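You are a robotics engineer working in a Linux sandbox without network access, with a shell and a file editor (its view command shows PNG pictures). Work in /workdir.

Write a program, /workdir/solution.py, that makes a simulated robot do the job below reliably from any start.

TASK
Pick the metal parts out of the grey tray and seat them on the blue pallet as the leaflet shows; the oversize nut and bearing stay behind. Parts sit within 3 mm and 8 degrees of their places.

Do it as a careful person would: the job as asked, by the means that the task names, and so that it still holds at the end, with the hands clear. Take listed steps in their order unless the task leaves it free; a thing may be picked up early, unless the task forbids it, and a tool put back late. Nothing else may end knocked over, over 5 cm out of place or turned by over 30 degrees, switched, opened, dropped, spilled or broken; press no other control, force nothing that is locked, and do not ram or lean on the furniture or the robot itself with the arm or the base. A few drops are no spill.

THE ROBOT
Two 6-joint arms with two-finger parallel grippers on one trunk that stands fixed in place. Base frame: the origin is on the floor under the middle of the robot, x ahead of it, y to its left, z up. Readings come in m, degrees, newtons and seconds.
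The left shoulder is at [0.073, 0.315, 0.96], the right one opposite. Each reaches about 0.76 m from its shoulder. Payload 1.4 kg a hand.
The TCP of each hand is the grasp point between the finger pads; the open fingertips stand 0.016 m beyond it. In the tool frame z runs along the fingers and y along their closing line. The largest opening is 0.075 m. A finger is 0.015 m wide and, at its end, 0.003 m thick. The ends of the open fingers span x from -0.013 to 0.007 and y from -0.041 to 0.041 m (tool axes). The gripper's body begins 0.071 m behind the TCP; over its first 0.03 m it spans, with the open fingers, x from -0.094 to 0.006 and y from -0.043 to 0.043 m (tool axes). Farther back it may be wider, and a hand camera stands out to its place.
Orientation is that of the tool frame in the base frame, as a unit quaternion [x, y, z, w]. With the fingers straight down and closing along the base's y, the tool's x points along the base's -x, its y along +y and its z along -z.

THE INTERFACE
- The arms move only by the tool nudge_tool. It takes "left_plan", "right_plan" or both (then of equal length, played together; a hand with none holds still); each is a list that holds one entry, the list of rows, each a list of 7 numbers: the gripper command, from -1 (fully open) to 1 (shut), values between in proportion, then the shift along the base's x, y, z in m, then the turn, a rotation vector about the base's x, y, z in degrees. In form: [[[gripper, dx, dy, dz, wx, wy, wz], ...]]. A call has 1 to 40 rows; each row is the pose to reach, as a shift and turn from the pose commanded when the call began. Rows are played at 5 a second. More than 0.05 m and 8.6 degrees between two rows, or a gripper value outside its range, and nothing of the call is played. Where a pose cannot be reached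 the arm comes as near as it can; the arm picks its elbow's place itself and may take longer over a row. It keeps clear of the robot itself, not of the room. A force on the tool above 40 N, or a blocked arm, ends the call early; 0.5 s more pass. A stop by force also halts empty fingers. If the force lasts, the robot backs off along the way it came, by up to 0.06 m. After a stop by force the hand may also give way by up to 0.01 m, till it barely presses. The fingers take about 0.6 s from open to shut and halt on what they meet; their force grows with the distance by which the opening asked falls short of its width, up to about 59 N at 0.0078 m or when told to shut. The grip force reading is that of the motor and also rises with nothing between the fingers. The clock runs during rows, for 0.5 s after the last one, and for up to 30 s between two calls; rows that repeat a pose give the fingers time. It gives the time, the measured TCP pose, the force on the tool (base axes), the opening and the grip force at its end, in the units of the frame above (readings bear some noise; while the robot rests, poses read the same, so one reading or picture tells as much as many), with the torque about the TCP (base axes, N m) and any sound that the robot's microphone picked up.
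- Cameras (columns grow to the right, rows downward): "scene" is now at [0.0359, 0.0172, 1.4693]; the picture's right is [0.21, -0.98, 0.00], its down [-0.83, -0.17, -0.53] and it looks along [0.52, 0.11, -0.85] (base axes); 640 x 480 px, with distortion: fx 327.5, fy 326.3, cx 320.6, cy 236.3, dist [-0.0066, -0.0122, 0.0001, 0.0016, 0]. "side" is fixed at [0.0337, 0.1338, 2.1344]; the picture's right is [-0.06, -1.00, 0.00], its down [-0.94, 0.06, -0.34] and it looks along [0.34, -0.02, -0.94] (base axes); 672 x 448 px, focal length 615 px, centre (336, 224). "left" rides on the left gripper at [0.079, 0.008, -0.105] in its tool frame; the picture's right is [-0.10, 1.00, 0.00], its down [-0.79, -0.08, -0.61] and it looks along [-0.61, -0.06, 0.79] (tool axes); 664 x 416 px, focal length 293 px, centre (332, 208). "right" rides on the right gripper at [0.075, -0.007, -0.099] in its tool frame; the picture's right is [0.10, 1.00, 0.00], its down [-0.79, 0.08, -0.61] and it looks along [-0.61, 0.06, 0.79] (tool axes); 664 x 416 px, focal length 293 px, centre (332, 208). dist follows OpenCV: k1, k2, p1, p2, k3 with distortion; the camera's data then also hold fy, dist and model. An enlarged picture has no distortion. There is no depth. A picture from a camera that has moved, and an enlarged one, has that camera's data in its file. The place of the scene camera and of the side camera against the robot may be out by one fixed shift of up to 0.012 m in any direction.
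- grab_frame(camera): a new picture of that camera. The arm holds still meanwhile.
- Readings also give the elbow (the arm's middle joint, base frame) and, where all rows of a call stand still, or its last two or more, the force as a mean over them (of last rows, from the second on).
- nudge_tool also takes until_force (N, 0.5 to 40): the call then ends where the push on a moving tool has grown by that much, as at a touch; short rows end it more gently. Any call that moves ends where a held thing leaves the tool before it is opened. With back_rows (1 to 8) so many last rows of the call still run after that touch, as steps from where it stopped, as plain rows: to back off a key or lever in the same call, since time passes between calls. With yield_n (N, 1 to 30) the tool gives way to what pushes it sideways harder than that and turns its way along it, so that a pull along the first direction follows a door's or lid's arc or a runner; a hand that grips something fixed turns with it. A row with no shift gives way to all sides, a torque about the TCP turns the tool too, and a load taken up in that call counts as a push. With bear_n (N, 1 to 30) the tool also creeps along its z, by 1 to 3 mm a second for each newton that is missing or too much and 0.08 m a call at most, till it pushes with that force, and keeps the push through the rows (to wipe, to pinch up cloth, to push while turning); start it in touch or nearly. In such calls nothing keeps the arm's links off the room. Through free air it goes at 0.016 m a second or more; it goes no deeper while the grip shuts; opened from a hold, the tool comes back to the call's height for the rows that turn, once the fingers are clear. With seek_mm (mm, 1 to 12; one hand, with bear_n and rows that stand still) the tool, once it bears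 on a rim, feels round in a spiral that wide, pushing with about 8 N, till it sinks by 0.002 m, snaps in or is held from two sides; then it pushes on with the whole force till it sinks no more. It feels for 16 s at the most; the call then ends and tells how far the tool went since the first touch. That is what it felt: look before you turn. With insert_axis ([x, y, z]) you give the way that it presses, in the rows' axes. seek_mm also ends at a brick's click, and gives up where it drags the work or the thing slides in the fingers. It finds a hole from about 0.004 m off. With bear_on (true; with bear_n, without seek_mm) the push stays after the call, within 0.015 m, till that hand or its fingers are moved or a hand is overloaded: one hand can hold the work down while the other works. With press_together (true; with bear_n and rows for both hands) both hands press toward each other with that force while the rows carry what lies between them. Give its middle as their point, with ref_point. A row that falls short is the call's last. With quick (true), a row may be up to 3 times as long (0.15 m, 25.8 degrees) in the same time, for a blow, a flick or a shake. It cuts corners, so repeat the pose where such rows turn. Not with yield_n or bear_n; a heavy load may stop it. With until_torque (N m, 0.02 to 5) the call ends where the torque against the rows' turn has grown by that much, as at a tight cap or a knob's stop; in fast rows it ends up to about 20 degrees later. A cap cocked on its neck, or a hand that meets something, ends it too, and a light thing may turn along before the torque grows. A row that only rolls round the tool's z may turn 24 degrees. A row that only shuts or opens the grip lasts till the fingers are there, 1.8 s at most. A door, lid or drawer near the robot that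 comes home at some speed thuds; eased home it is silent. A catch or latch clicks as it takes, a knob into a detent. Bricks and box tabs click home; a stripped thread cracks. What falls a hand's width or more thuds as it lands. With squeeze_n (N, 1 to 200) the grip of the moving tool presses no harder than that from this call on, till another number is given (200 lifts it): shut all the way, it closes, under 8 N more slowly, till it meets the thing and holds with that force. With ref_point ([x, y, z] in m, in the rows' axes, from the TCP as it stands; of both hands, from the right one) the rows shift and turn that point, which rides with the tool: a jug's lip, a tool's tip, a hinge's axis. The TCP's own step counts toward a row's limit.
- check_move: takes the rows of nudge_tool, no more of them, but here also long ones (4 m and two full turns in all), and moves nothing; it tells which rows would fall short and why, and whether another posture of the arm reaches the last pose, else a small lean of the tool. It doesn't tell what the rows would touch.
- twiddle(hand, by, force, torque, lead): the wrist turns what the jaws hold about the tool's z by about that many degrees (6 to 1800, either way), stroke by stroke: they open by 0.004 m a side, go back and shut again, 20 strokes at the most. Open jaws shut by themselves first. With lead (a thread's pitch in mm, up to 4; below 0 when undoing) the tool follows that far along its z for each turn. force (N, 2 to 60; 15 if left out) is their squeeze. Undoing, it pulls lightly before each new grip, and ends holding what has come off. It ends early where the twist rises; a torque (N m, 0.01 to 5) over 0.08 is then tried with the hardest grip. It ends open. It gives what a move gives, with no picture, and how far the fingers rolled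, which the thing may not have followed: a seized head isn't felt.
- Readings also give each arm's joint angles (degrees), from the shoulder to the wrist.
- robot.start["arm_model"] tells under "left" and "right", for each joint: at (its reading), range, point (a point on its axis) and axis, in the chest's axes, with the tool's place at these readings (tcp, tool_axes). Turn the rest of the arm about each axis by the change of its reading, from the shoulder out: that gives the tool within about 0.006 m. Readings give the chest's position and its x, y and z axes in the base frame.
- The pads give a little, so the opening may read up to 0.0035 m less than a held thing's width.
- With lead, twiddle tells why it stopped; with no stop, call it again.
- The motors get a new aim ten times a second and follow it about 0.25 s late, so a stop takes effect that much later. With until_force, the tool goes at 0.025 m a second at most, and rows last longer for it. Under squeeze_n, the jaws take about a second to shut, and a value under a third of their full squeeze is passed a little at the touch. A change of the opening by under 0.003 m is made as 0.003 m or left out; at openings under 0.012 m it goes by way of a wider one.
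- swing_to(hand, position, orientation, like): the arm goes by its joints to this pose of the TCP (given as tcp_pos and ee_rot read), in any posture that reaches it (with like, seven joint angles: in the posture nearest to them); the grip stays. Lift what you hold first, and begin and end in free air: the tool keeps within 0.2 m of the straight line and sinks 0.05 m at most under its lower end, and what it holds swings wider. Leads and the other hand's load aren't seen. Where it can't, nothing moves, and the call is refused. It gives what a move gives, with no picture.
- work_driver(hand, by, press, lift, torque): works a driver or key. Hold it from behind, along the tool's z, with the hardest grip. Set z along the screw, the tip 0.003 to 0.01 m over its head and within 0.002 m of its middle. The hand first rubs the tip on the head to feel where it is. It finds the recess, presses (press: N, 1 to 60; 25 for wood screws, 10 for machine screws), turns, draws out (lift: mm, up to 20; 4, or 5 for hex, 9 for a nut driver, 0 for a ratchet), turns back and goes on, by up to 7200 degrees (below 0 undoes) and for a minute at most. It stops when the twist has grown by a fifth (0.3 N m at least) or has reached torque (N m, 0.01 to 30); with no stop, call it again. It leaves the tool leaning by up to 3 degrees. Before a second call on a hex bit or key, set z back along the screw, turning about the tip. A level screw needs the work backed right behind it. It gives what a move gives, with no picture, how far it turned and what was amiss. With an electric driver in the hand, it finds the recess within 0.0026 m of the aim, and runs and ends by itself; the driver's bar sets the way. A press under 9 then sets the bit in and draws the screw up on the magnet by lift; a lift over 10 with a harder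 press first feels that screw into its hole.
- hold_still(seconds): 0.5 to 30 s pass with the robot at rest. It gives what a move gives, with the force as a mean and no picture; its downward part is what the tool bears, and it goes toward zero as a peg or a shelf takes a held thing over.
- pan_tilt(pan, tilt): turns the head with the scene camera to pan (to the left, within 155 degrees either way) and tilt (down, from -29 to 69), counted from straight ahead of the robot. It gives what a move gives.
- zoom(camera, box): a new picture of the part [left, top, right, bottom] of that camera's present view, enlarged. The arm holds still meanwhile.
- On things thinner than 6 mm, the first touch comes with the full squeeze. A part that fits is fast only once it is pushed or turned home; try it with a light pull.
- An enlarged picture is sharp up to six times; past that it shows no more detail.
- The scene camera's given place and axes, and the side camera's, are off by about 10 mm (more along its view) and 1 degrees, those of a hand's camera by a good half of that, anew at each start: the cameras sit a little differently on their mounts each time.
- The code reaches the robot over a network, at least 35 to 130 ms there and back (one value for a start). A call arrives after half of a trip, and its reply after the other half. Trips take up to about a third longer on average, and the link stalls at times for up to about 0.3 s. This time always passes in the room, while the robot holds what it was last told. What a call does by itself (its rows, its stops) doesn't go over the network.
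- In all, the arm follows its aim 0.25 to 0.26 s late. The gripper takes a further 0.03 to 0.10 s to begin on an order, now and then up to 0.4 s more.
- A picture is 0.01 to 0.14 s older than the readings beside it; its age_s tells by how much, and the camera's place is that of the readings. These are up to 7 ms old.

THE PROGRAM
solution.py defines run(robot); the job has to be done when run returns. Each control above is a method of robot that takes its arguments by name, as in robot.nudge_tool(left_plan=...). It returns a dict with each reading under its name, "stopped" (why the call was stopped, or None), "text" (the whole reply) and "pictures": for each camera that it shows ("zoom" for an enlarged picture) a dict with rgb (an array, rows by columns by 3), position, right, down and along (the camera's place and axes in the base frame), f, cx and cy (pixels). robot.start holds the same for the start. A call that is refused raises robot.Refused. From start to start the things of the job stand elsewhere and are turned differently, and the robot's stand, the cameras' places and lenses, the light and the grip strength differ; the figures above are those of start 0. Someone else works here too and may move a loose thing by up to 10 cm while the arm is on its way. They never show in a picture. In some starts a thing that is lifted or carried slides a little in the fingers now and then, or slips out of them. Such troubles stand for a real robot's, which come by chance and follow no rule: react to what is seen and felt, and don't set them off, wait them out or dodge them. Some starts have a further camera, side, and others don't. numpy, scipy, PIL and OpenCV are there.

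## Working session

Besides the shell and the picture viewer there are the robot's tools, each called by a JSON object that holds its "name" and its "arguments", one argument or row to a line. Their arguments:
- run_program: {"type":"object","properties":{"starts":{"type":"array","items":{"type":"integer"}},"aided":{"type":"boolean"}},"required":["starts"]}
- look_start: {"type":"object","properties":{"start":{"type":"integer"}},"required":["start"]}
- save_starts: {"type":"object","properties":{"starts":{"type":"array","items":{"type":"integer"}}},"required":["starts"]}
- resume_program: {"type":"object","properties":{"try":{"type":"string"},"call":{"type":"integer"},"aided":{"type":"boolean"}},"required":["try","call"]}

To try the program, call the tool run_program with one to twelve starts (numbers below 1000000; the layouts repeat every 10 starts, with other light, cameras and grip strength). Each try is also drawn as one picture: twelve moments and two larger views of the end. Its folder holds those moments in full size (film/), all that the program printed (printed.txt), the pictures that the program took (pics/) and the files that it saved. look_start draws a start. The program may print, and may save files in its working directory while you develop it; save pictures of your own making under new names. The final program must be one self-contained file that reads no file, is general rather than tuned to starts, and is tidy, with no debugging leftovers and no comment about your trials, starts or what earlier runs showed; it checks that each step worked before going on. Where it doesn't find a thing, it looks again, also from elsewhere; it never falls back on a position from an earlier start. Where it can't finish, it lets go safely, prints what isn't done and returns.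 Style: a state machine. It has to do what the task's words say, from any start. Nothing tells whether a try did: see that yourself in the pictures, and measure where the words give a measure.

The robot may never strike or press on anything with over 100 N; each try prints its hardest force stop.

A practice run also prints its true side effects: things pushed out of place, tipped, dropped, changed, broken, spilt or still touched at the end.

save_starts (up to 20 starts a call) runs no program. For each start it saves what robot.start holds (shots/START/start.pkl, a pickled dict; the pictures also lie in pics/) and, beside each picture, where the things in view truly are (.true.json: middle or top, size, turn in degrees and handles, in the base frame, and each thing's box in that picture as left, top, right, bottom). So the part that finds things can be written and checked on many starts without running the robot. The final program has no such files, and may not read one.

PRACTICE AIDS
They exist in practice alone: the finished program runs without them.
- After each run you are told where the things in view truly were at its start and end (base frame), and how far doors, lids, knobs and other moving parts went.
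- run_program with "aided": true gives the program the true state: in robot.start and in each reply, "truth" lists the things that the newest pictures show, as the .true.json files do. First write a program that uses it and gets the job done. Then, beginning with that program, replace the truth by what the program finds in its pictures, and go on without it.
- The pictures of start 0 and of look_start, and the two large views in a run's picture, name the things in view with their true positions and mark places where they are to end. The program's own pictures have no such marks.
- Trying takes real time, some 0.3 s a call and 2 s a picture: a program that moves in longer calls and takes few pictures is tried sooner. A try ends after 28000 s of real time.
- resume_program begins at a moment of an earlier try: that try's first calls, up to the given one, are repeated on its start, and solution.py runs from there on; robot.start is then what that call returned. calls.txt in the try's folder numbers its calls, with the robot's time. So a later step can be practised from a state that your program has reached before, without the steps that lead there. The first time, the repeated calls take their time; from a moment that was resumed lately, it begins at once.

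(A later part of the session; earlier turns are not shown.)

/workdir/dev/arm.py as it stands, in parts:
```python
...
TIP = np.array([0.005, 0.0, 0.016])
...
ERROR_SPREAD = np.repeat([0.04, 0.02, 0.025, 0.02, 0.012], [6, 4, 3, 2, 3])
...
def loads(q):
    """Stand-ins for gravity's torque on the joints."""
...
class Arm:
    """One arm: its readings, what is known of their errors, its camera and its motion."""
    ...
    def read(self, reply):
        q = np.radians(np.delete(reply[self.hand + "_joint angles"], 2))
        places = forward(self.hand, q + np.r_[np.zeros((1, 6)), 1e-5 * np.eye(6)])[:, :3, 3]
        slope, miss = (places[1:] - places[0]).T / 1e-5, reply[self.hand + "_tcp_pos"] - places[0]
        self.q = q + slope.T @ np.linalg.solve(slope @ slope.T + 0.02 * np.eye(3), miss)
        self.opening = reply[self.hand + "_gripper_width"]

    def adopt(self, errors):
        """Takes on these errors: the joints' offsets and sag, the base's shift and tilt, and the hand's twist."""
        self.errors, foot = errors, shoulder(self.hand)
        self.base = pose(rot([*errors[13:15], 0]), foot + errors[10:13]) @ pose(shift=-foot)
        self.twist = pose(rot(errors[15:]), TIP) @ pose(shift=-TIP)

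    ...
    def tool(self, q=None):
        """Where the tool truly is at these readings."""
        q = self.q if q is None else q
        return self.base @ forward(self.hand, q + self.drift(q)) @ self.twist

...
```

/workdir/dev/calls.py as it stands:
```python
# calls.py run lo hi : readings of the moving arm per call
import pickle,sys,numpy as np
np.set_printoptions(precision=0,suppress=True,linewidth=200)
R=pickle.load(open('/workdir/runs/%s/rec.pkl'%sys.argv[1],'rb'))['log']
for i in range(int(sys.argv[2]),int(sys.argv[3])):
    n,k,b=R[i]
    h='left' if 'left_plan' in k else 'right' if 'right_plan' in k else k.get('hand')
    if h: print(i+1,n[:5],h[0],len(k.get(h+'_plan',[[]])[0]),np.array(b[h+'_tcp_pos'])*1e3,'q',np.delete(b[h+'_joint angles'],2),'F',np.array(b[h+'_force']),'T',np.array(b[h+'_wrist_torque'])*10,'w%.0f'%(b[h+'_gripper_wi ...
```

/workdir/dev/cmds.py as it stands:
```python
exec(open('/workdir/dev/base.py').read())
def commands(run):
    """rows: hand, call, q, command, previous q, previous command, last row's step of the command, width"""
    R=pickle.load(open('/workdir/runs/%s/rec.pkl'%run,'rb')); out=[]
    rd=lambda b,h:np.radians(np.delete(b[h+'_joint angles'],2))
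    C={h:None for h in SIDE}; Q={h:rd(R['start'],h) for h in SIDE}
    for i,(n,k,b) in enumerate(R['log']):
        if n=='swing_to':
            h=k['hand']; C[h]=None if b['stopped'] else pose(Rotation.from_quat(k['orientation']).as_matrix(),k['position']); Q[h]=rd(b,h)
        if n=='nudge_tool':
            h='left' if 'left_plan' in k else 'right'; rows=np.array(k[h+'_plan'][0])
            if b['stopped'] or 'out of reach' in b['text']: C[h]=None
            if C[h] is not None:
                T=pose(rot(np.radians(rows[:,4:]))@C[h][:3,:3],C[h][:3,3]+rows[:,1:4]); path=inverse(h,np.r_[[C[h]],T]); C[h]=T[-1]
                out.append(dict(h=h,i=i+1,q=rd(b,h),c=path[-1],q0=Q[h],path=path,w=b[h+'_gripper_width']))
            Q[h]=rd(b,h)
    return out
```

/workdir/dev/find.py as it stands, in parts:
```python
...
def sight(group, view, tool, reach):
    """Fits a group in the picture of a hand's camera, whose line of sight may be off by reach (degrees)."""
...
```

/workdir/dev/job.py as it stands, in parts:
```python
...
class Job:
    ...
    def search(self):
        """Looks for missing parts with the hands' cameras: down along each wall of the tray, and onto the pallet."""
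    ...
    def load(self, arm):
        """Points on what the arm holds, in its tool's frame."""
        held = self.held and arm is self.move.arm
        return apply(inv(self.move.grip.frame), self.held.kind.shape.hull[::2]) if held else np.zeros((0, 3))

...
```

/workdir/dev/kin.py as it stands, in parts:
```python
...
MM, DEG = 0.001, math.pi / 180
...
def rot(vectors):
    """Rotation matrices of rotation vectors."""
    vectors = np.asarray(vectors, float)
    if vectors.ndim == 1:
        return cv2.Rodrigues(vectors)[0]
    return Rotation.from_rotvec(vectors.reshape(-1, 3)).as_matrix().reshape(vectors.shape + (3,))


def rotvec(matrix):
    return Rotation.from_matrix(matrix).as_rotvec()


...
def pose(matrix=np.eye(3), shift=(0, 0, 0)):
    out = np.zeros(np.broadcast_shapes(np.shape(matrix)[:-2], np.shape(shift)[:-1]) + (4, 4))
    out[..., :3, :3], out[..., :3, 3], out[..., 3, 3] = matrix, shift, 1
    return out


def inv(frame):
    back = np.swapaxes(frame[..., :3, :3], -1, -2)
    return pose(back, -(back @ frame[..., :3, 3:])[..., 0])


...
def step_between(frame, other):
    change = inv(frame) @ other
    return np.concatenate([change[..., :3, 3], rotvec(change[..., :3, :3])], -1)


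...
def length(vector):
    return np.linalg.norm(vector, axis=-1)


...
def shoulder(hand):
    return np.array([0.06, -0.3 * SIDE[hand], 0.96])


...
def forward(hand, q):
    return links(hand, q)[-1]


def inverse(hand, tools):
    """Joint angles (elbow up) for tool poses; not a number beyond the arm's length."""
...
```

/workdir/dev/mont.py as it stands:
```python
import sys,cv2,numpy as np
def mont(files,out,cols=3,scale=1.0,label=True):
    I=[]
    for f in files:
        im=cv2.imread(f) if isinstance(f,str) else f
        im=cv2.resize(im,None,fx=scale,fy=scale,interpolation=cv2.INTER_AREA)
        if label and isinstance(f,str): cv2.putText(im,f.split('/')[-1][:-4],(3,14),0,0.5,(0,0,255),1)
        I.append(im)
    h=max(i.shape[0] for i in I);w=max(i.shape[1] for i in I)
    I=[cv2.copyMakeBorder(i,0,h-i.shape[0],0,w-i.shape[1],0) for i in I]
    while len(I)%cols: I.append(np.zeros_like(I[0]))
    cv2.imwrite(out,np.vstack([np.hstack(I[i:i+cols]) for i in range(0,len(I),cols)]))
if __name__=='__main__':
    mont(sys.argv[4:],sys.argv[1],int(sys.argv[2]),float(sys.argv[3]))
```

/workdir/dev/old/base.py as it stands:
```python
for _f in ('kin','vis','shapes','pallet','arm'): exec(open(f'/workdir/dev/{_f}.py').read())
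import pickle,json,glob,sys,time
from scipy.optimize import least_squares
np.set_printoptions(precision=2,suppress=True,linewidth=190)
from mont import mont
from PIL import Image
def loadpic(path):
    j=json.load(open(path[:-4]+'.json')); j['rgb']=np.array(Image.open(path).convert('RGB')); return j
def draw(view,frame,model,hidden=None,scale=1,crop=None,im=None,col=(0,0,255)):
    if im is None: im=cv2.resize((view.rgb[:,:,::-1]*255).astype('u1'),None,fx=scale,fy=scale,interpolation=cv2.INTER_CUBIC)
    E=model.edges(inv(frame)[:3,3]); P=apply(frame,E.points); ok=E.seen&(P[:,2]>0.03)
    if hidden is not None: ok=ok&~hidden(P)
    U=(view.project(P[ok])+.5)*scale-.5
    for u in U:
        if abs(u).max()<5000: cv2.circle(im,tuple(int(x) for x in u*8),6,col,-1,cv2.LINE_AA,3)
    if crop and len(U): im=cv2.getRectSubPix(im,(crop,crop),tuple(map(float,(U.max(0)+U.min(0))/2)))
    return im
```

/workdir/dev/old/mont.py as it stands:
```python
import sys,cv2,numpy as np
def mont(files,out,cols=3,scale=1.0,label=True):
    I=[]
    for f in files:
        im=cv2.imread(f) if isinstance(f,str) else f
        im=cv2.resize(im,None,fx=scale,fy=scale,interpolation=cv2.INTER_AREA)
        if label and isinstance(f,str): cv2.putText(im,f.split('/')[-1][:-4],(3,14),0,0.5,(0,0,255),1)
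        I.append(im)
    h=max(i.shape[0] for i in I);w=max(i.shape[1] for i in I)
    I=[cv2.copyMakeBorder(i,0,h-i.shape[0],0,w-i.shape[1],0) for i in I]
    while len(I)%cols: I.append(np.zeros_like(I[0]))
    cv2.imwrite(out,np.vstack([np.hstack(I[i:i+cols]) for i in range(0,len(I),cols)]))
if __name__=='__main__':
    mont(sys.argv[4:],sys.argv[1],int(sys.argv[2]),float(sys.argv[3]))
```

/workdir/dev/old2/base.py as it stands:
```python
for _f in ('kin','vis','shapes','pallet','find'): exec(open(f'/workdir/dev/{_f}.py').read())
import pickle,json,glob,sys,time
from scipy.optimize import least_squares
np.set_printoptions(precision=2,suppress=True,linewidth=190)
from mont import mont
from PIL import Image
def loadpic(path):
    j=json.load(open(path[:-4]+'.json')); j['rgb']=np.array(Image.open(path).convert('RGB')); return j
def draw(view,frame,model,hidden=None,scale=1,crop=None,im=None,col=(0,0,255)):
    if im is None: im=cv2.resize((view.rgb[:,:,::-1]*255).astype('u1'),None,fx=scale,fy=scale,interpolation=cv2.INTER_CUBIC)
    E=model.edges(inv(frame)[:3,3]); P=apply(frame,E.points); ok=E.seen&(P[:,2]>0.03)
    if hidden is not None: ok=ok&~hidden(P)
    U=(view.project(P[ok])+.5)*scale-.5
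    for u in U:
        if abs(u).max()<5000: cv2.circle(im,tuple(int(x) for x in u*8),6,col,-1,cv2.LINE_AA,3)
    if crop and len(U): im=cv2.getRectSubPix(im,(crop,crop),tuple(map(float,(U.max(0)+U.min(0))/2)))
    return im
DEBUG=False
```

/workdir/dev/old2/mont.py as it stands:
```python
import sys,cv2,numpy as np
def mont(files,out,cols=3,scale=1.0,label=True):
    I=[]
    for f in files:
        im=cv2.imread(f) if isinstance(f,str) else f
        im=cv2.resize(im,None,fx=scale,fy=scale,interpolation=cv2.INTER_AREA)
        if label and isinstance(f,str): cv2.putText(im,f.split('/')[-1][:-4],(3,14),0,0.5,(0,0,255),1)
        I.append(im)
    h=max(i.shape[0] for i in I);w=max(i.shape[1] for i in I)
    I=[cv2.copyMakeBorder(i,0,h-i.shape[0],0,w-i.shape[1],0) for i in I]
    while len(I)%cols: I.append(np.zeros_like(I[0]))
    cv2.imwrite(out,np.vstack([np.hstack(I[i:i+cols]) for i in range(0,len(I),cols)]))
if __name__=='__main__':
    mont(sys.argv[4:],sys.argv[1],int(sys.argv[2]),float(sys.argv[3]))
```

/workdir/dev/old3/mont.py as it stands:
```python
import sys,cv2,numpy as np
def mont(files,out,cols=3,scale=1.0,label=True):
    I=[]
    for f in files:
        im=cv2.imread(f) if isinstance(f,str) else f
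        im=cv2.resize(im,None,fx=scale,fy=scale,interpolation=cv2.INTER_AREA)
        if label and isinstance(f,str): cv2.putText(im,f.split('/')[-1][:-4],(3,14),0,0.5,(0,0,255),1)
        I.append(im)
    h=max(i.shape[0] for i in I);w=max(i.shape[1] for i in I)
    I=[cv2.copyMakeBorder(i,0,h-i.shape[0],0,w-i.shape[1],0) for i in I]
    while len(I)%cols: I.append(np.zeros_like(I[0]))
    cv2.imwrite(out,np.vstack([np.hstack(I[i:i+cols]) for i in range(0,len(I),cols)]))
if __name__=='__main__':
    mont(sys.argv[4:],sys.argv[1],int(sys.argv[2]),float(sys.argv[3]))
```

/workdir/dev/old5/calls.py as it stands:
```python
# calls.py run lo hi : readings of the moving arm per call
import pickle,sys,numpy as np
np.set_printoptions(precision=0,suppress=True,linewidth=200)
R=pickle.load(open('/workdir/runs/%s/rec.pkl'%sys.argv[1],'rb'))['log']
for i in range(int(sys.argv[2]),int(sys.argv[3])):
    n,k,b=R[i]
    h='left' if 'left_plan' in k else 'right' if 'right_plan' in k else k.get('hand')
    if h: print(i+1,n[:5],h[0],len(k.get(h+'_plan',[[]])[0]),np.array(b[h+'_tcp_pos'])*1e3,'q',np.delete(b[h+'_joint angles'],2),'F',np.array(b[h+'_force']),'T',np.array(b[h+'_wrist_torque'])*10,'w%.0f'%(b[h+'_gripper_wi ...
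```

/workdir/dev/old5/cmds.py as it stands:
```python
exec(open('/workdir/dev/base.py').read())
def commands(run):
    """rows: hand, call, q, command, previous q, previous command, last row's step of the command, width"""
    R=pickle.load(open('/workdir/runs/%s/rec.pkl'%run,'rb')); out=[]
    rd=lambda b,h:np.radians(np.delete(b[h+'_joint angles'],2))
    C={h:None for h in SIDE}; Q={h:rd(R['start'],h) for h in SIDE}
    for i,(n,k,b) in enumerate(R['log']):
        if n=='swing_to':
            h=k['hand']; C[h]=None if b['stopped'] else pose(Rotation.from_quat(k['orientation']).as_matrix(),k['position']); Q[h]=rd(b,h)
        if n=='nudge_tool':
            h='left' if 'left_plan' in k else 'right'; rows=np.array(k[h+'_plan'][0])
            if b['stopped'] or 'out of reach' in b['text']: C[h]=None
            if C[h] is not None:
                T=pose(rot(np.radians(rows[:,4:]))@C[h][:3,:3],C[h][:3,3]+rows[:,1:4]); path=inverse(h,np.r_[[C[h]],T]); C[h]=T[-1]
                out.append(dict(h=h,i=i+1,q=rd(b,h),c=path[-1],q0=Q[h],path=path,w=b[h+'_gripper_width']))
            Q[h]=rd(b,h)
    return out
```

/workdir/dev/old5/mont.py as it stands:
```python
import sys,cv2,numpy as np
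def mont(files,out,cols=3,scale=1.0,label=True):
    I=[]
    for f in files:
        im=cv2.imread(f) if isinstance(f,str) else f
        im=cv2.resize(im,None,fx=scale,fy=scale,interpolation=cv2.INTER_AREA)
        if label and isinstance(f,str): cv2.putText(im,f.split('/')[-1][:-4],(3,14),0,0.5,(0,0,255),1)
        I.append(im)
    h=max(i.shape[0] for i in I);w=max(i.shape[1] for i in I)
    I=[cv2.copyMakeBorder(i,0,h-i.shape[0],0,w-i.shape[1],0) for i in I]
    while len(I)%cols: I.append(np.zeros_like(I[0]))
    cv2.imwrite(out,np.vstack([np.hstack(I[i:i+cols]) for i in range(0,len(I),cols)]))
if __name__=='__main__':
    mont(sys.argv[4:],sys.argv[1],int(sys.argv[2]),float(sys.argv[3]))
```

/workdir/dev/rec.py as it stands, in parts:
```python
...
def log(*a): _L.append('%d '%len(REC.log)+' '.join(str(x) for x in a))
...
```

View /tmp/id0.png

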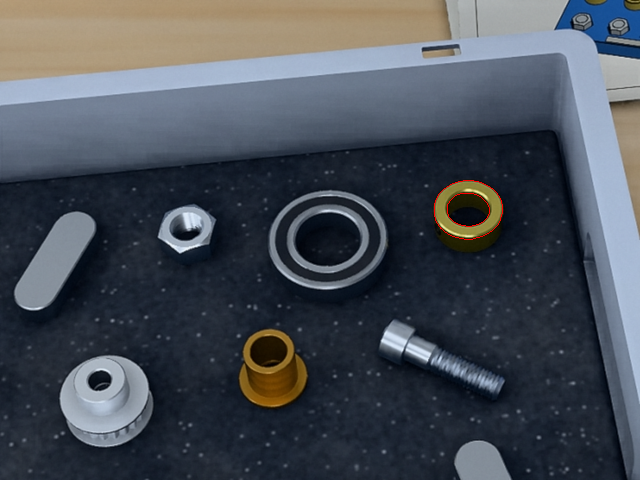

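```bash
cd /workdir/dev; python - <<'EOF'
import pickle,numpy as np,glob,collections
np.set_printoptions(precision=1,suppress=True,linewidth=200)
D=collections.defaultdict(list); V=collections.defaultdict(list)
for f in sorted(glob.glob('../runs/022_*/rec.pkl')):
    R=pickle.load(open(f,'rb'))
    for n in R['notes']:
        if n[1]=='sits': D[n[2]].append((n[3],n[4][0],n[4][1]))
    for v in R['views']:
        if v['what']=='sits' and v['name']=='key':
            d=np.linalg.inv(v['prior'])@v['fit']; V[f[-10:-8]].append(np.r_[d[:3,3]*1e3,np.degrees([d[2,1],d[0,2],d[1,0]])])
for k,v in D.items():
    v=np.array(v); print(k,len(v),'share',np.percentile(v[:,0],[0,5,50]).round(2).tolist(),'off',np.percentile(v[:,1],[50,90,99,100]),'blue',v[:,2].max().round(2))
for k,v in V.items(): print(k,*v[-2:])
EOF
```

```text
screw 362 share [0.51, 0.55, 0.67] off [0.3 0.6 0.9 1. ] blue 0.13
bush 288 share [0.73, 0.75, 0.8] off [0.3 0.7 0.7 0.8] blue 0.05
collar 231 share [0.61, 0.63, 0.68] off [0.4 0.7 0.9 0.9] blue 0.03
pulley 91 share [0.8, 0.83, 0.87] off [0.4 0.6 0.8 0.8] blue 0.03
bearing 72 share [0.81, 0.83, 0.91] off [0.3 1.1 1.2 1.2] blue 0.24
nut 98 share [0.78, 0.8, 0.87] off [0.5 0.9 1.  1. ] blue 0.21
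key 41 share [0.88, 0.95, 0.98] off [0.8 1.4 1.8 1.8] blue 0.08
30 [ 0.1 -0.5  0.1  0.9 -1.8 -0.6] [ 0.1 -0.2  0.2  0.7 -1.9 -0.3]
31 [-0.3 -0.7  0.3 -2.1 -1.5 -0. ] [ 0.2 -0.2  0.3 -2.  -1.5  0.2]
32 [ 0.4 -0.1  0.3 -4.3  0.3 -0.6] [ 0.3  0.4  0.   0.9 -0.3  0. ]
33 [-0.5 -0.   0.3 -1.8  1.4  0.1] [-0.4 -0.8  0.4 -2.4  1.1 -0.5]
34 [ 0.3 -0.5  0.1  0.7 -0.4 -0. ] [-0.4  0.1  0.3  1.7  1.4 -0.2]
35 [0.3 0.7 0.3 3.4 0.4 0. ] [0.5 0.4 0.2 2.7 0.3 0.6]
36 [-0.6  0.3  0.1 -0.2  0.5  0.2] [-0.3 -0.3  0.2 -0.7 -1.5 -0.6]
37 [-0.6 -0.5  0.3 -3.9 -1.4  0.7] [-0.1 -0.9  0.4 -3.2 -1.3  0.4]
38 [-0.  -0.7  0.3  0.1  1.7 -0.2] [-0.2  0.3  0.3  0.   1.5 -0. ]
39 [ 0.  -0.1  0.3 -0.1  1.8 -0.5] [-0.   0.2  0.3 -0.1  1.7 -0.8]
```

```bash
cd /workdir/dev; python - <<'EOF'
import re,numpy as np,glob
np.set_printoptions(precision=1,suppress=True,linewidth=200)
for f in sorted(glob.glob('../runs/022_*/log.txt')):
    H=[];T=[];M=[];nt=0;P=[]
    for l in open(f):
        w=l.split()
        m=re.search(r'\[([^\]]*)\]',l)
        if len(w)>2 and w[1]=='held':
            v=np.array(m.group(1).split(),float)
            if abs(v[:3]).max()>2.8 or abs(v[3:]).max()>4.5 or float(w[3])<.5: H.append('%s %s %s %s'%(w[0],w[2],w[3],v.round().astype(int)))
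        if len(w)>2 and w[1]=='take':
            nt+=1; v=np.array(m.group(1).split(),float)
            if abs(v).max()>5 or float(w[3])<.55: T.append('%s %s %s %s'%(w[0],w[2],w[3],v.round().astype(int)))
        if len(w)>2 and w[1]=='miss':
            v=np.array(m.group(1).split(),float)
            if np.linalg.norm(v)>6: M.append('%s %s'%(w[0],v.round().astype(int)))
        if len(w)>2 and w[1]=='pallet' and float(w[2])<.56: P.append(w[0]+':'+w[2])
    print(f[-15:-8],'takes',nt,'\n  H',H,'\n  T',T,'\n  M',M,'P',P)
EOF
grep -il "slip\|slid" ../runs/0*/printed.txt ../runs/0*/calls.txt 2>/dev/null | head; grep -l LOST ../runs/*/log.txt
```

```text
start30 takes 21 
  H [] 
  T [] 
  M ['230 [-2  1 -6]', '448 [-2 -4 -5]'] P ['47:0.25', '73:0.17', '87:0.51', '131:0.00', '131:0.00', '146:0.50', '146:0.53']
start31 takes 18 
  H ['175 screw 0.54 [ 0  0  0  0 -5  0]', '558 key 0.89 [-3  0  1  0  1  0]'] 
  T [] 
  M ['117 [-4 -3 -4]'] P ['146:0.00', '146:0.00', '440:0.55']
start32 takes 24 
  H [] 
  T ['381 collar 0.53 [1 1 0]'] 
  M ['130 [-1  1  8]', '131 [ 1 -3  6]', '154 [1 1 8]', '155 [2 0 8]', '156 [1 2 8]', '157 [2 0 8]', '158 [0 2 8]', '189 [ 1  4 16]', '202 [ 2  2 15]', '216 [ 2  4 15]', '231 [-3 -2  6]'] P ['99:0.47', '99:0.22', '139:0.00', '139:0.23', '413:0.25', '413:0.19', '460:0.00', '460:0.23', '512:0.00', '512:0.07', '565:0.15', '565:0.28', '642:0.12', '642:0.11']
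start33 takes 16 
  H ['233 bush 0.70 [-3 -1  0  0  0  0]', '260 collar 0.85 [-3 -1  0  0  0  0]'] 
  T ['94 screw 0.40 [0 0 0]'] 
  M [] P []
start34 takes 23 
  H ['167 screw 0.47 [0 0 0 0 1 0]'] 
  T [] 
  M ['329 [5 0 7]'] P []
start35 takes 19 
  H [] 
  T [] 
  M [] P []
start36 takes 22 
  H ['446 bearing 0.47 [ 0  0  0  0 -1  0]'] 
  T ['341 collar 0.52 [0 0 0]'] 
  M [] P ['55:0.41', '145:0.16', '160:0.55', '160:0.53']
start37 takes 17 
  H ['174 screw 0.49 [1 0 0 0 2 0]'] 
  T ['96 screw 0.76 [-5  6  0]', '110 screw 0.74 [-3  5  0]'] 
  M ['97 [ 1  3 13]', '404 [ 0 -2 -6]'] P ['81:0.00', '81:0.00']
start38 takes 21 
  H [] 
  T ['179 bush 0.15 [-8 16  0]'] 
  M [] P ['305:0.15', '401:0.00', '401:0.34', '451:0.00', '451:0.00']
start39 takes 17 
  H ['490 key 0.86 [-3  0  1  0  1  0]'] 
  T ['148 screw 0.54 [1 1 0]'] 
  M ['419 [-1  0 -7]'] P ['51:0.22']
../runs/019_start25/log.txt
```

```bash
cd /workdir/dev; python lg.py 022_start32 100 260 | cut -c1-330; python calls.py 022_start32 152 159; python calls.py 022_start32 185 190;  python calls.py 022_start32 213 217; python lg.py 022_start37 88 125 | cut -c1-330; python calls.py 022_start37 93 98
```

```text
== 022_start32
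T.86 . g16.5 > R2.6 a54 t55 j-5 seat H.77 P.86 H.74 P.76 ..... i0 |ROUTE LACKS 0.6| 
126 screw L8.1 a102 t15 j88 @0.48,0.02,0.81 P.80 T.74 m[-1 1 8] m[1 -3 6] .. g16.8 > L6.7 a102 t15 j2 @0.29,0.43,0.75 P.00 P.23[-2 35 32 -2 2 -1] d0 |ROUTE LACKS 0.6| 
149 screw L3.4 a54 t-31 j2 @0.29,0.43,0.75 P.56[-5 -2 6 -0 -0 0] T.80 m[1 1 8] m[2 0 8] m[1 2 8] m[2 0 8] m[0 2 8] g16.5[3 1 -7] > L2.6 a54 t55 j3 seat H.76 P.87 H.81 P.72 ..... i0 
184 bush R2.5 a32 t31 j-3 @0.50,0.11,0.81 P.85 T.89 m[1 4 16] 
198 bush R2.5 a32 t31 j10 @0.50,0.11,0.81 P.85 T.88 m[2 2 15] 
211 bush R4.1 a32 t32 j2 @0.50,0.11,0.81 P.85 T.90 m[2 4 15] 
225 bush R4.9 a32 t31 j-11 @0.50,0.11,0.81 |SETTLE False [ 0. -2.7 5.8 -2.6 0.1 0.2]| P.85 T.88 m[-3 -2 6] .. g20.7 > R2.5 a32 t32 j-51 seat H.87 P.87 H.86 P.83 .. i-0 
256 bush L2.9 a32 t31 j7 @0.57,0.28,0.81 P.76
154 nudge l 10 [335. 455. 766.] q [-30.  68.  65.  82.  89.   3.] F [-6. -3.  6.] T [ 1. -1. -1.] w30 
155 nudge l 4 [335. 454. 766.] q [-30.  68.  64.  82.  89.   3.] F [-5. -2.  5.] T [ 0. -2.  0.] w30 
156 nudge l 4 [335. 455. 766.] q [-30.  68.  64.  82.  89.   3.] F [-1. -1.  6.] T [ 1. -1.  0.] w30 
157 nudge l 4 [335. 454. 766.] q [-30.  68.  64.  82.  89.   3.] F [-0. -0.  8.] T [ 0. -2. -0.] w30 
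158 nudge l 5 [334. 456. 766.] q [-30.  68.  64.  82.  89.   3.] F [-1. -1. 10.] T [ 1. -2. -0.] w30 
159 nudge l 2 [334. 456. 766.] q [-30.  68.  64.  82.  89.   3.] F [-1. -0.  9.] T [ 1. -2. -1.] w16 
186 nudge r 4 [485.  95. 892.] q [42. 62. 33. 56. 88. -3.] F [1. 1. 3.] T [-0.  1.  0.] w34 
189 nudge r 9 [494. 110. 846.] q [43. 66. 37. 47. 90. -0.] F [0. 0. 2.] T [-0.  0.  0.] w34 
190 nudge r 2 [494. 110. 846.] q [43. 66. 37. 47. 90. -0.] F [2. 0. 2.] T [-0.  0.  1.] w34 
216 nudge r 9 [495. 111. 846.] q [44. 65. 38. 46. 94.  6.] F [1. 1. 1.] T [-0.  0.  0.] w34 
217 nudge r 2 [495. 111. 845.] q [44. 65. 38. 46. 94.  6.] F [0. 0. 2.] T [-0.  0.  0.] w34 
== 022_start37

92 screw L3.5 a54 t-31 j-1 @0.29,0.43,0.76 P.65[-7 -7 12 -0 -0 1] T.76[-5 6 0] m[1 3 13] |swept table ('screw', 86) 0.48 [314.3 444.1 766.2]| 
106 screw L6.4 a54 t-31 j-1 @0.29,0.43,0.76 P.64 T.74[-3 5 0] .. m[0 -2 5] . m[0 -1 5] g16.8[3 1 -4] > L5.6 a54 t55 j6 seat H.83 P.86[-8 -2 1 0 -1 -0] H.81 P.73
94 nudge l 6 [325. 464. 817.] q [-32.  56.  72.  82.  90.  -1.] F [-1.  1.  1.] T [-0.  0. -0.] w30 
97 nudge l 10 [331. 474. 756.] q [-32.  65.  69.  75.  90.  -1.] F [-3. -3.  6.] T [ 0. -1.  0.] w30 
98 nudge l 2 [331. 474. 756.] q [-32.  65.  69.  75.  90.  -1.] F [-4. -3.  5.] T [ 0. -1. -0.] w30 
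```

```bash
cd /workdir/dev; cat > t42.py <<'EOF'
exec(open('/workdir/dev/cmds.py').read())
np.set_printoptions(precision=1,suppress=True,linewidth=200)
def arms(run):
    R=pickle.load(open('/workdir/runs/%s/rec.pkl'%run,'rb')); out={}
    for d in R['arms']:
        a=Arm.__new__(Arm); a.hand=d['hand']; a.adopt(d['errors']); a.mount=d['mount']; a.sightings=d['sightings']; out[a.hand]=a
    return out
if __name__=='__main__':
  run=sys.argv[1]; A=arms(run); want=[int(x) for x in sys.argv[2].split(',')]
  for c in commands(run):
    if c['i'] in want:
        a=A[c['h']]; print(c['i'],c['h'],'q',c['q']/DEG,'cmd-q',(c['c']-c['q'])/DEG,'dxyz',(forward(c['h'],c['c'])-forward(c['h'],c['q']))[:3,3]*1e3,'true',inverse(c['h'],a.tool(c['q']))/DEG,(a.tool(c['q'])-forward(c['h'],c['q']))[:3,3]*1e3)
EOF
python t42.py 022_start32 130,131,132,133,150,154,155,158,186,189,202,216,226,231,232,233,275,638; python t42.py 022_start37 94,97,111,112,113,114,115;  python t42.py 022_start34 329,330
```

```text
130 left q [ 29.6  65.4  36.8  79.5 106.4  88.1] cmd-q [-0.3  1.  -1.  -0.2  0.2  0.1] dxyz [ 3.8  1.3 -4.8] true [ 29.3  61.1  43.6  74.1 105.8  86.9] [ 2.2 -0.7  6.3]
131 left q [ 29.8  66.2  35.9  79.  106.1  88.1] cmd-q [ 0.1  0.6 -0.  -0.1 -0.2 -0.4] dxyz [-1.8 -0.9 -5.2] true [ 29.5  61.8  43.   73.5 105.5  86.9] [ 2.2 -0.7  6.4]
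132 left q [ 29.5  65.6  38.6  77.9 106.2  87.9] cmd-q [-0.3  1.8 -0.8 -0.3  0.4 -0.3] dxyz [  1.7   3.  -11.6] true [ 29.2  61.4  45.3  72.6 105.6  86.7] [ 2.2 -0.6  6.2]
133 left q [ 29.7  66.7  36.4  78.4 106.3  87.7] cmd-q [ 0.1  0.1  0.  -0.   0.3 -0.1] dxyz [-0.3 -0.3 -0.6] true [ 29.4  62.3  43.5  72.9 105.7  86.5] [ 2.2 -0.6  6.3]
150 left q [-28.8  34.1  74.9  84.4  89.7   1.9] cmd-q [ 0.1  1.  -1.3  0.6  0.2  0.4] dxyz [ 2.7  1.1 -1. ] true [-30.2  32.9  75.1  82.5  89.4  -0.5] [ 1.9 11.2  2.7]
154 left q [-30.3  67.6  64.6  81.7  89.3   3.2] cmd-q [-0.2  1.6 -0.3 -1.2 -0.5  0.3] dxyz [  0.   -0.6 -11.6] true [-31.5  65.6  67.   78.2  89.3   1. ] [ 0.4  9.8 -2. ]
155 left q [-30.1  67.9  64.2  82.1  89.2   3.3] cmd-q [ 0.2  1.6  0.3 -2.2 -0.4  0.2] dxyz [  0.5  -2.4 -15.2] true [-31.3  65.9  66.6  78.5  89.2   1.1] [ 0.4  9.8 -2. ]
158 left q [-30.4  67.8  64.3  82.   89.2   3.1] cmd-q [-0.1  2.8  0.7 -3.7 -0.4  0.4] dxyz [ -2.   -2.2 -26.1] true [-31.6  65.8  66.7  78.5  89.2   0.9] [ 0.4  9.8 -2. ]
186 right q [42.5 61.9 33.  56.1 87.8 -3.1] cmd-q [ 0.3  0.9  0.7 -1.   0.5  0.3] dxyz [ -1.2   1.6 -11.9] true [42.6 59.6 36.8 52.3 86.4 -5.7] [2.1 5.4 6.6]
189 right q [43.3 65.7 36.6 47.2 89.8 -0.1] cmd-q [ 0.2  0.2  2.  -1.5  0.3  0.3] dxyz [ -2.3  -0.8 -11.7] true [43.3 63.6 40.2 43.5 88.4 -2.8] [2.4 4.7 6.3]
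202 right q [44.4 64.9 38.5 46.  97.1 11.8] cmd-q [ 0.3  1.3 -0.6  0.2  0.5  0.4] dxyz [ -2.3   0.8 -10. ] true [44.4 63.  41.6 42.6 95.7  9. ] [1.9 4.7 5.9]
216 right q [44.  65.2 37.8 45.9 93.6  5.5] cmd-q [ 0.1  0.6  1.  -0.5  0.1  0.2] dxyz [ -2.7  -1.8 -11.1] true [44.  63.2 41.1 42.4 92.2  2.7] [2.1 4.7 6.1]
226 right q [ 41.4  54.3  21.4  75.5  83.1 -11.4] cmd-q [ 0.3 -2.   5.4 -3.  -0.2 -0.1] dxyz [-2.9  2.4 -6.1] true [ 41.7  51.1  26.7  70.9  81.8 -13.8] [1.  7.  7.8]
231 right q [42.5 66.  37.6 47.6 85.  -8.2] cmd-q [ 0.2  0.9 -1.1 -0.4  0.2  0.2] dxyz [ 2.1  3.9 -1.5] true [ 42.4  63.8  41.2  43.8  83.6 -10.9] [2.9 4.7 6.4]
232 right q [42.2 67.1 36.2 47.5 84.7 -8.5] cmd-q [-0.1  0.6 -0.8 -0.  -0.3 -0.2] dxyz [ 1.9  1.  -1.1] true [ 42.1  64.8  40.1  43.6  83.3 -11.2] [2.9 4.6 6.4]
233 right q [42.5 67.7 35.6 47.9 84.8 -8.3] cmd-q [ 0.2 -0.2  0.4 -0.9  0.4  0.3] dxyz [0.7 2.6 0.7] true [ 42.4  65.4  39.6  43.9  83.4 -11. ] [3.  4.6 6.3]
275 left q [ 50.   68.3  35.9  43.8 102.6  22. ] cmd-q [-0.3  0.9  1.5  3.  -0.3 -0.3] dxyz [-11.6  17.  -22.5] true [ 50.3  64.6  42.   39.4 102.7  21. ] [-1.1 -1.4  8.5]
638 left q [ 10.8  63.7  24.9  83.7  88.5 -15.2] cmd-q [-0.1 -3.5  2.6 -2.2  0.4  0.3] dxyz [ 4.8  0.8 18.2] true [ 10.4  58.7  33.   78.   88.4 -16.6] [4.3 3.3 6.8]
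94 left q [-31.8  56.   72.   81.7  90.   -0.6] cmd-q [0.2 0.5 0.6 0.2 0.3 0.2] dxyz [-4.1 -2.8 -3. ] true [-30.3  54.2  70.9  85.5  90.6   0.3] [ 1.3 -7.3 21.3]
97 left q [-32.5  65.1  68.7  75.4  90.2  -1. ] cmd-q [-0.1  2.1  0.2 -2.2  0.1 -0.1] dxyz [ -1.9  -0.1 -17.2] true [-31.   62.7  68.6  78.7  90.8  -0.1] [ 1.7 -7.4 21.5]
111 left q [-33.5  65.   69.2  75.5  88.7  -0.2] cmd-q [-0.3  1.5 -0.9 -0.7 -0.4  0.2] dxyz [ 1.6  1.4 -8.7] true [-32.   62.6  69.3  78.7  89.3   0.7] [ 1.6 -7.5 21.4]
112 left q [-33.6  65.2  68.8  75.8  88.7  -0.3] cmd-q [-0.2  1.7 -0.8 -1.1 -0.4  0.3] dxyz [  1.9   0.7 -11.1] true [-32.1  62.8  68.9  79.   89.3   0.6] [ 1.6 -7.5 21.4]
113 left q [-33.3  65.7  68.2  76.4  88.5  -0.2] cmd-q [ 0.1  1.6 -0.4 -1.9 -0.3  0.2] dxyz [  3.    0.3 -13. ] true [-31.8  63.3  68.3  79.6  89.1   0.6] [ 1.6 -7.5 21.4]
114 left q [-33.6  66.2  67.4  77.   88.6  -0.2] cmd-q [-0.3  1.5  0.1 -2.6  0.4 -0.5] dxyz [  0.3   4.  -15.2] true [-32.1  63.8  67.5  80.1  89.2   0.6] [ 1.7 -7.5 21.4]
115 left q [-33.3  66.3  67.2  77.2  88.6  -0.2] cmd-q [ 0.   1.7  0.2 -3.   0.4 -0.4] dxyz [  1.3   2.6 -17.6] true [-31.8  63.9  67.3  80.4  89.2   0.6] [ 1.7 -7.4 21.4]
329 right q [ 0.9 71.7 31.7 57.9 94.1  7.5] cmd-q [ 0.3  0.2 -0.2  0.5  0.3  0.4] dxyz [-1.5  2.3 -0.5] true [ 0.7 66.7 39.2 51.8 93.7  8.8] [ 6.7 -0.1 12.9]
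330 right q [ 1.  69.7 37.3 55.4 94.1  7.5] cmd-q [ 0.2  0.7 -2.3  0.9  0.3  0.4] dxyz [4.4 1.3 4.3] true [ 0.8 65.3 43.6 49.9 93.7  8.8] [ 6.8 -0.1 12.7]
```

```bash
cd /workdir/dev; python mont.py /tmp/m.png 3 0.8 ../runs/022_start32/n015[0-9]_*.jpg ../runs/022_start32/n016[0-3]_held*.jpg ../runs/022_start37/n009[4-9]*.jpg ../runs/022_start37/n011[6-9]_held*.jpg ../runs/022_start37/n012[0-1]_held*.jpg; ls ../runs/022_start32/n015[0-9]_*.jpg ../runs/022_start37/n009[4-9]*.jpg
```

```text
../runs/022_start32/n0152_pallet_.jpg
../runs/022_start32/n0153_take_screw.jpg
../runs/022_start37/n0095_pallet_.jpg
../runs/022_start37/n0096_take_screw.jpg[ WARN:0@0.014] global loadsave.cpp:275 findDecoder imread_('../runs/022_start32/n016[0-3]_held*.jpg'): can't open/read file: check file path/integrity
Traceback (most recent call last):
  File "/workdir/dev/mont.py", line 14, in <module>
    mont(sys.argv[4:],sys.argv[1],int(sys.argv[2]),float(sys.argv[3]))
    ~~~~^^^^^^^^^^^^^^^^^^^^^^^^^^^^^^^^^^^^^^^^^^^^^^^^^^^^^^^^^^^^^^
  File "/workdir/dev/mont.py", line 6, in mont
    im=cv2.resize(im,None,fx=scale,fy=scale,interpolation=cv2.INTER_AREA)
cv2.error: OpenCV(4.12.0) /io/opencv/modules/imgproc/src/resize.cpp:4208: error: (-215:Assertion failed) !ssize.empty() in function 'resize'
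```

View /tmp/m.png

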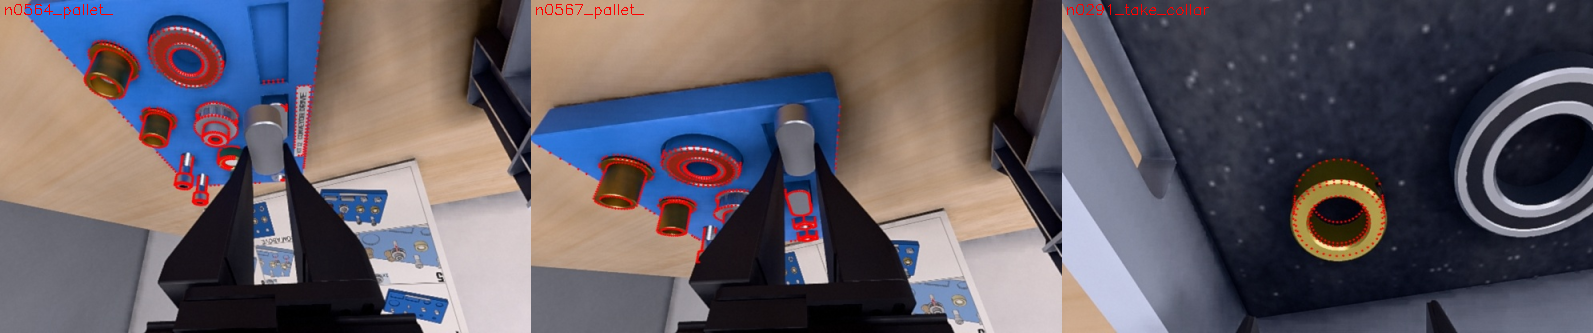

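```bash
cd /workdir/dev; python mont.py /tmp/m.png 3 0.7 ../runs/022_start32/n015[23]_*.jpg $(ls ../runs/022_start32/n016*_held*.jpg | head -1) ../runs/022_start37/n009[56]*.jpg $(ls ../runs/022_start37/n01[12]*_held*.jpg | head -1)
```

```text
(no output)
```

View /tmp/m.png

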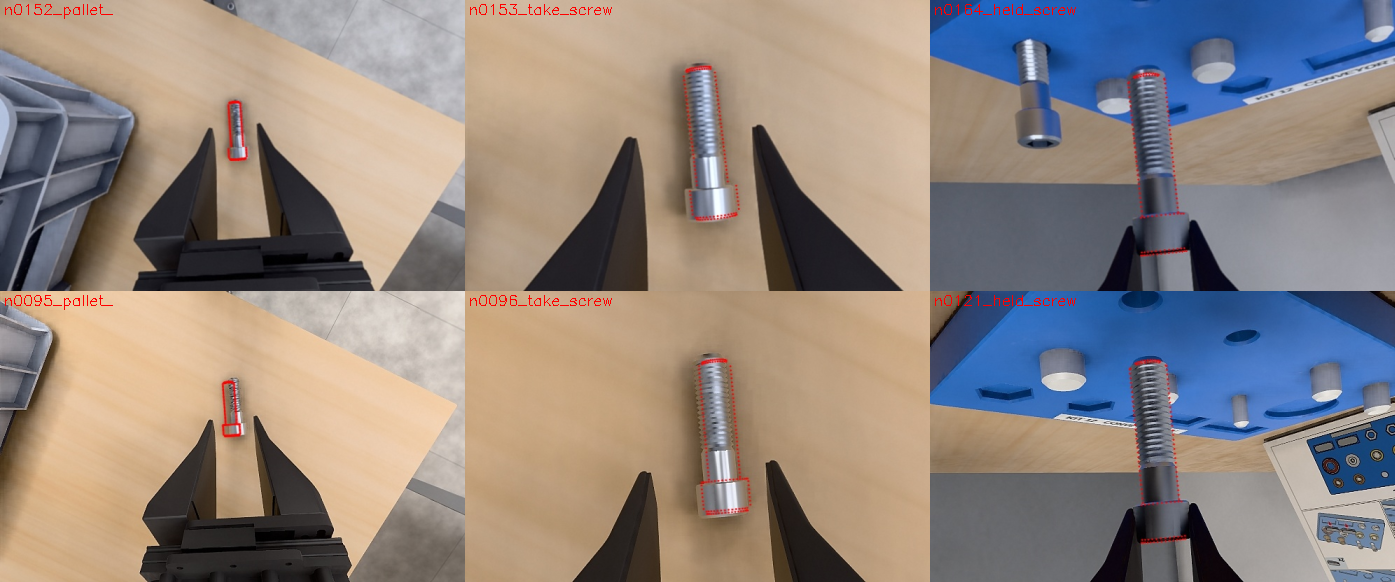

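```bash
cd /workdir/dev; cat > t43.py <<'EOF'
exec(open('/workdir/dev/base.py').read())
import glob
np.set_printoptions(precision=1,suppress=True,linewidth=200)
D=[]
for f in sorted(glob.glob('/workdir/runs/02[2-9]_*/rec.pkl')):
    R=pickle.load(open(f,'rb'))
    for d in R.get('arms',[]):
        qs,seen,kn,W=(np.array(c) for c in zip(*d['sightings']))
        # covariance of the tool's position
        sd=[]
        for s,w in zip(seen,W):
            C=np.linalg.inv(w.T@w); Rm,p=s[:3,:3],s[:3,3]; J=np.c_[Rm,np.cross(np.eye(3),p)@Rm*1.0]
            sd.append(np.sqrt(np.trace(J@C@J.T)))
        D.append(dict(name=f[-10:-8]+d['hand'][0],hand=d['hand'],q=qs,seen=seen,kn=kn,W=W,sd=np.array(sd),mount=d['mount']))
pickle.dump(D,open('/tmp/sight.pkl','wb'))
for d in D: print(d['name'],len(d['q']),np.percentile(d['sd']*1e3,[10,50,90]))
EOF
python t43.py | head -8; cat > t44.py <<'EOF'
exec(open('/workdir/dev/base.py').read())
np.set_printoptions(precision=1,suppress=True,linewidth=200)
D=pickle.load(open('/tmp/sight.pkl','rb'))
def dr(e,q): return e[:6]+np.r_[0,e[6:10],0]*loads(q)
def wrap(hand,e,T):
    foot=shoulder(hand); return pose(rot([*e[13:15],0]),foot+e[10:13])@pose(shift=-foot)@T@pose(rot(e[15:18]),TIP)@pose(shift=-TIP)
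def m0(hand,e,q): return wrap(hand,e,forward(hand,q+dr(e,q)))
def m1(hand,e,q):
    A=forward(hand,q+dr(e,q)); B=forward(hand,q+dr(e,q)+dr(e[18:],q)); return wrap(hand,e,pose(B[...,:3,:3],A[...,:3,3]))
S0=ERROR_SPREAD
def fit(model,S,d,n):
    f=lambda e:np.r_[(d['W'][:n]@step_between(model(d['hand'],e,d['q'][:n])@d['seen'][:n],d['kn'][:n])[...,None]).ravel(),e/S]
    r=least_squares(f,0*S,x_scale=.01,loss='soft_l1',f_scale=3); return r
def err(model,e,d):
    T=model(d['hand'],e,d['q']); U=d['kn']@inv(d['seen']); return np.c_[(U-T)[:,:3,3]*1e3,np.degrees(rotvec(U[:,:3,:3]@T[:,:3,:3].transpose(0,2,1)))]
def judge(name,model,S,show=False):
    a,b,c=[],[],0
    for d in D:
        good=d['sd']<np.percentile(d['sd'],75)
        r=fit(model,S,d,8); a.append(err(model,r.x,d)[8:][good[8:]])
        r=fit(model,S,d,999); b.append(err(model,r.x,d)[good]); c+=r.cost
        if show: print(d['name'],r.x[:10]/DEG,r.x[10:13]*1e3,r.x[13:18]/DEG,r.x[18:]/DEG)
    a,b=np.vstack(a),np.vstack(b); print(name,'pred rms',np.sqrt((a**2).mean(0)),'p95 %.1f'%np.percentile(length(a[:,:3]),95),'fit rms',np.sqrt((b**2).mean(0)),'cost %.0f'%c,flush=True)
if __name__=='__main__':
    judge('m0',m0,S0)
    judge('m1',m1,np.r_[S0,[.04]*6,[.02]*4],True)
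EOF
OMP_NUM_THREADS=1 python t44.py
```

```text
30l 37 [1.2 1.4 3. ]
30r 24 [1.3 1.3 2.3]
31l 20 [1.2 1.4 1.8]
31r 42 [1.2 1.3 1.8]
32l 25 [1.2 1.4 2.1]
32r 42 [1.2 1.3 1.9]
33l 11 [1.2 1.4 1.7]
33r 46 [1.2 1.3 1.8]
m0 pred rms [1.7 1.8 1.2 0.3 0.3 0.2] p95 4.7 fit rms [1.1 1.3 0.7 0.2 0.2 0.2] cost 2178
30l [ 0.2  1.  -0.4  0.9  0.4  0.6  0.2  0.2  1.   0.8] [ 3.8 -1.7  0.6] [-0.1 -0.6 -0.1 -0.2 -0.1] [-0.2 -0.1 -0.1 -0.1 -0.   0.8 -0.  -0.5 -0.5 -0.6]
30r [ 0.4  0.4  1.3 -1.   2.7  0.6  0.7 -0.3  1.   1.5] [-0.2  3.4  0.9] [-0.  -1.3 -0.5 -0.7 -0.1] [-0.  -0.2 -0.2 -0.2 -0.4 -0.6 -0.2 -0.2 -0.5 -1. ]
31l [-0.   0.3  0.8 -1.8 -0.   0.1  0.4  0.5  0.6  0.6] [-23.7   9.7  23.6] [ 0.3 -0.8 -0.3  0.4 -0. ] [-0.4  0.1  0.1  0.1 -0.4  0.4 -0.2 -0.4 -0.1 -0.6]
31r [-0.1  0.2 -0.  -4.3  0.6  0.7  0.5  0.4  0.9  1.1] [-39.2  11.   23.4] [ 0.  -0.4 -0.3  0.4 -0. ] [ 0.1 -0.3 -0.3 -0.3  0.   0.   0.  -0.7 -0.4 -0.3]
32l [-0.2  0.5 -0.  -2.8 -0.3 -0.9  0.2  0.1  0.9  1. ] [-8.   4.   9.8] [ 0.1 -0.3 -0.2  0.4  0. ] [-0.3 -0.2 -0.2 -0.2 -0.1 -0.5  0.1  0.3 -0.3 -0.9]
32r [-0.7  0.9 -0.3 -1.8 -2.7 -3.   0.5 -0.   0.8  1.3] [-4.9  2.6  6.1] [-0.1 -1.   0.1 -0.2  0. ] [ 0.  -0.3 -0.3 -0.3  0.1  0.1 -0.2 -0.  -0.5 -1. ]
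33l [-1.2  0.5  0.5 -1.5 -0.6  0.4  0.4 -0.1  1.   0.2] [-19.8  -4.9  19.1] [ 0.3 -0.8 -0.1 -0.6 -0.1] [ 0.2  0.1  0.1  0.1 -0.1  0.8  0.1 -0.  -0.3 -0. ]
33r [ 0.3  0.9  0.9  3.3 -1.9 -2.7  0.6  0.3  2.   1.6] [ 8.9 -6.6 19.6] [ 0.4 -1.3  0.7 -0.  -0.1] [ 0.3 -0.3 -0.3 -0.3  0.7 -0.5 -0.2 -0.2 -1.3 -1.4]
34l [-1.1  1.1  0.2  2.9 -1.3 -5.7  0.2  0.3  1.1  0.5] [17.5 -8.3  8.2] [ 0.3 -1.1  0.3  0.2 -0.2] [ 0.1 -0.1 -0.1 -0.1  0.4  1.8  0.   0.1 -0.8 -0.4]
34r [ 0.6  1.5 -0.2 -3.2  0.3  2.3  0.1  0.6  0.8  0. ] [-6.5 -7.1 11.9] [ 0.1 -1.3 -0.4  0.  -0. ] [ 0.  -0.2 -0.2 -0.2  0.  -0.2  0.2 -0.9 -0.3  0.7]
35l [-1.   0.7  0.1 -0.6  0.2 -1.6  0.3  0.5  1.1  0.8] [ 2.8 -2.3 -9.5] [-0.  -1.   0.1  0.2 -0.1] [-0.3 -0.1 -0.1 -0.1 -0.4  0.7  0.  -0.2 -0.9 -0.6]
35r [ 1.4  0.3  0.6  1.2  1.4  2.   0.8 -0.2  1.1  1.9] [ 22.8  -0.2 -11.3] [ 0.2 -1.   0.3 -0.8  0. ] [ 0.1 -0.1 -0.1 -0.1  0.3  0.5 -0.4  0.2 -0.5 -1.4]
36l [-0.   1.1  0.9 -2.4  0.   2.1  0.3  0.1  0.9  1.3] [-5.8  1.1  0.7] [ 0.1 -1.5 -0.4  0.5 -0. ] [-0.1 -0.2 -0.2 -0.2  0.   0.2 -0.  -0.9 -0.4 -0.7]
36r [ 0.8  1.   0.2  2.   3.  -5.3  0.6  0.1  1.1  1. ] [ 7.7  7.6 -5.3] [ 0.2 -1.4  0.1  0.3  0. ] [-0.1 -0.2 -0.2 -0.2 -0.2 -0.2 -0.1 -0.6 -0.4 -0.5]
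37l [ 0.7  1.1  0.2  0.9  2.  -0.2  0.1  0.3  0.8 -0. ] [ 4.6 -8.  19.7] [ 0.6 -1.   0.2  0.5 -0. ] [-0.2 -0.1 -0.1 -0.1 -0.7  0.2 -0.  -0.5 -0.4 -0.2]
37r [-0.4  0.4  0.5  1.2  0.2  0.4  0.5  0.1  1.1  1.6] [ 3.2 -6.  15.9] [ 0.  -0.8  0.4 -0.  -0.1] [-0.  -0.1 -0.1 -0.1 -0.1 -0.8 -0.1 -0.1 -0.6 -0.8]
38l [ 0.3  0.7 -0.6  5.9  3.1 -1.  -0.  -0.5  1.4  0.4] [ 16.6 -12.1   6. ] [ 0.2 -0.7  0.4 -0.6 -0.1] [-0.1 -0.2 -0.2 -0.2 -0.   0.4  0.3  0.1 -0.6  0.2]
38r [ 0.6  0.8  0.3 -2.9 -0.3  0.2  0.8  0.2  1.   0.6] [-10.5  -8.5  13. ] [ 0.1 -1.2 -0.   0.3  0.1] [-0.  -0.2 -0.2 -0.2  0.   0.5 -0.4 -0.6 -0.7 -0.4]
39l [ 0.5  0.9  0.7  0.3  0.8  0.3  0.3 -0.2  0.6  1.3] [ 6.7 -4.9 12. ] [-0.2 -1.2  0.2  0.3 -0.1] [-0.2 -0.2 -0.2 -0.2  0.1  0.5 -0.2 -0.2  0.2 -0.6]
39r [-0.9  0.9  0.8  0.5 -2.6  1.5  0.5 -0.1  1.   1. ] [ 4.7 -9.  11.3] [ 0.  -1.5  0.4  0.2 -0.1] [ 0.2 -0.1 -0.1 -0.1  0.6 -0.6 -0.1  0.2 -0.3 -0.8]
m1 pred rms [1.6 1.8 1.4 0.3 0.2 0.2] p95 4.8 fit rms [0.9 1.2 0.6 0.2 0.1 0.2] cost 1816
```

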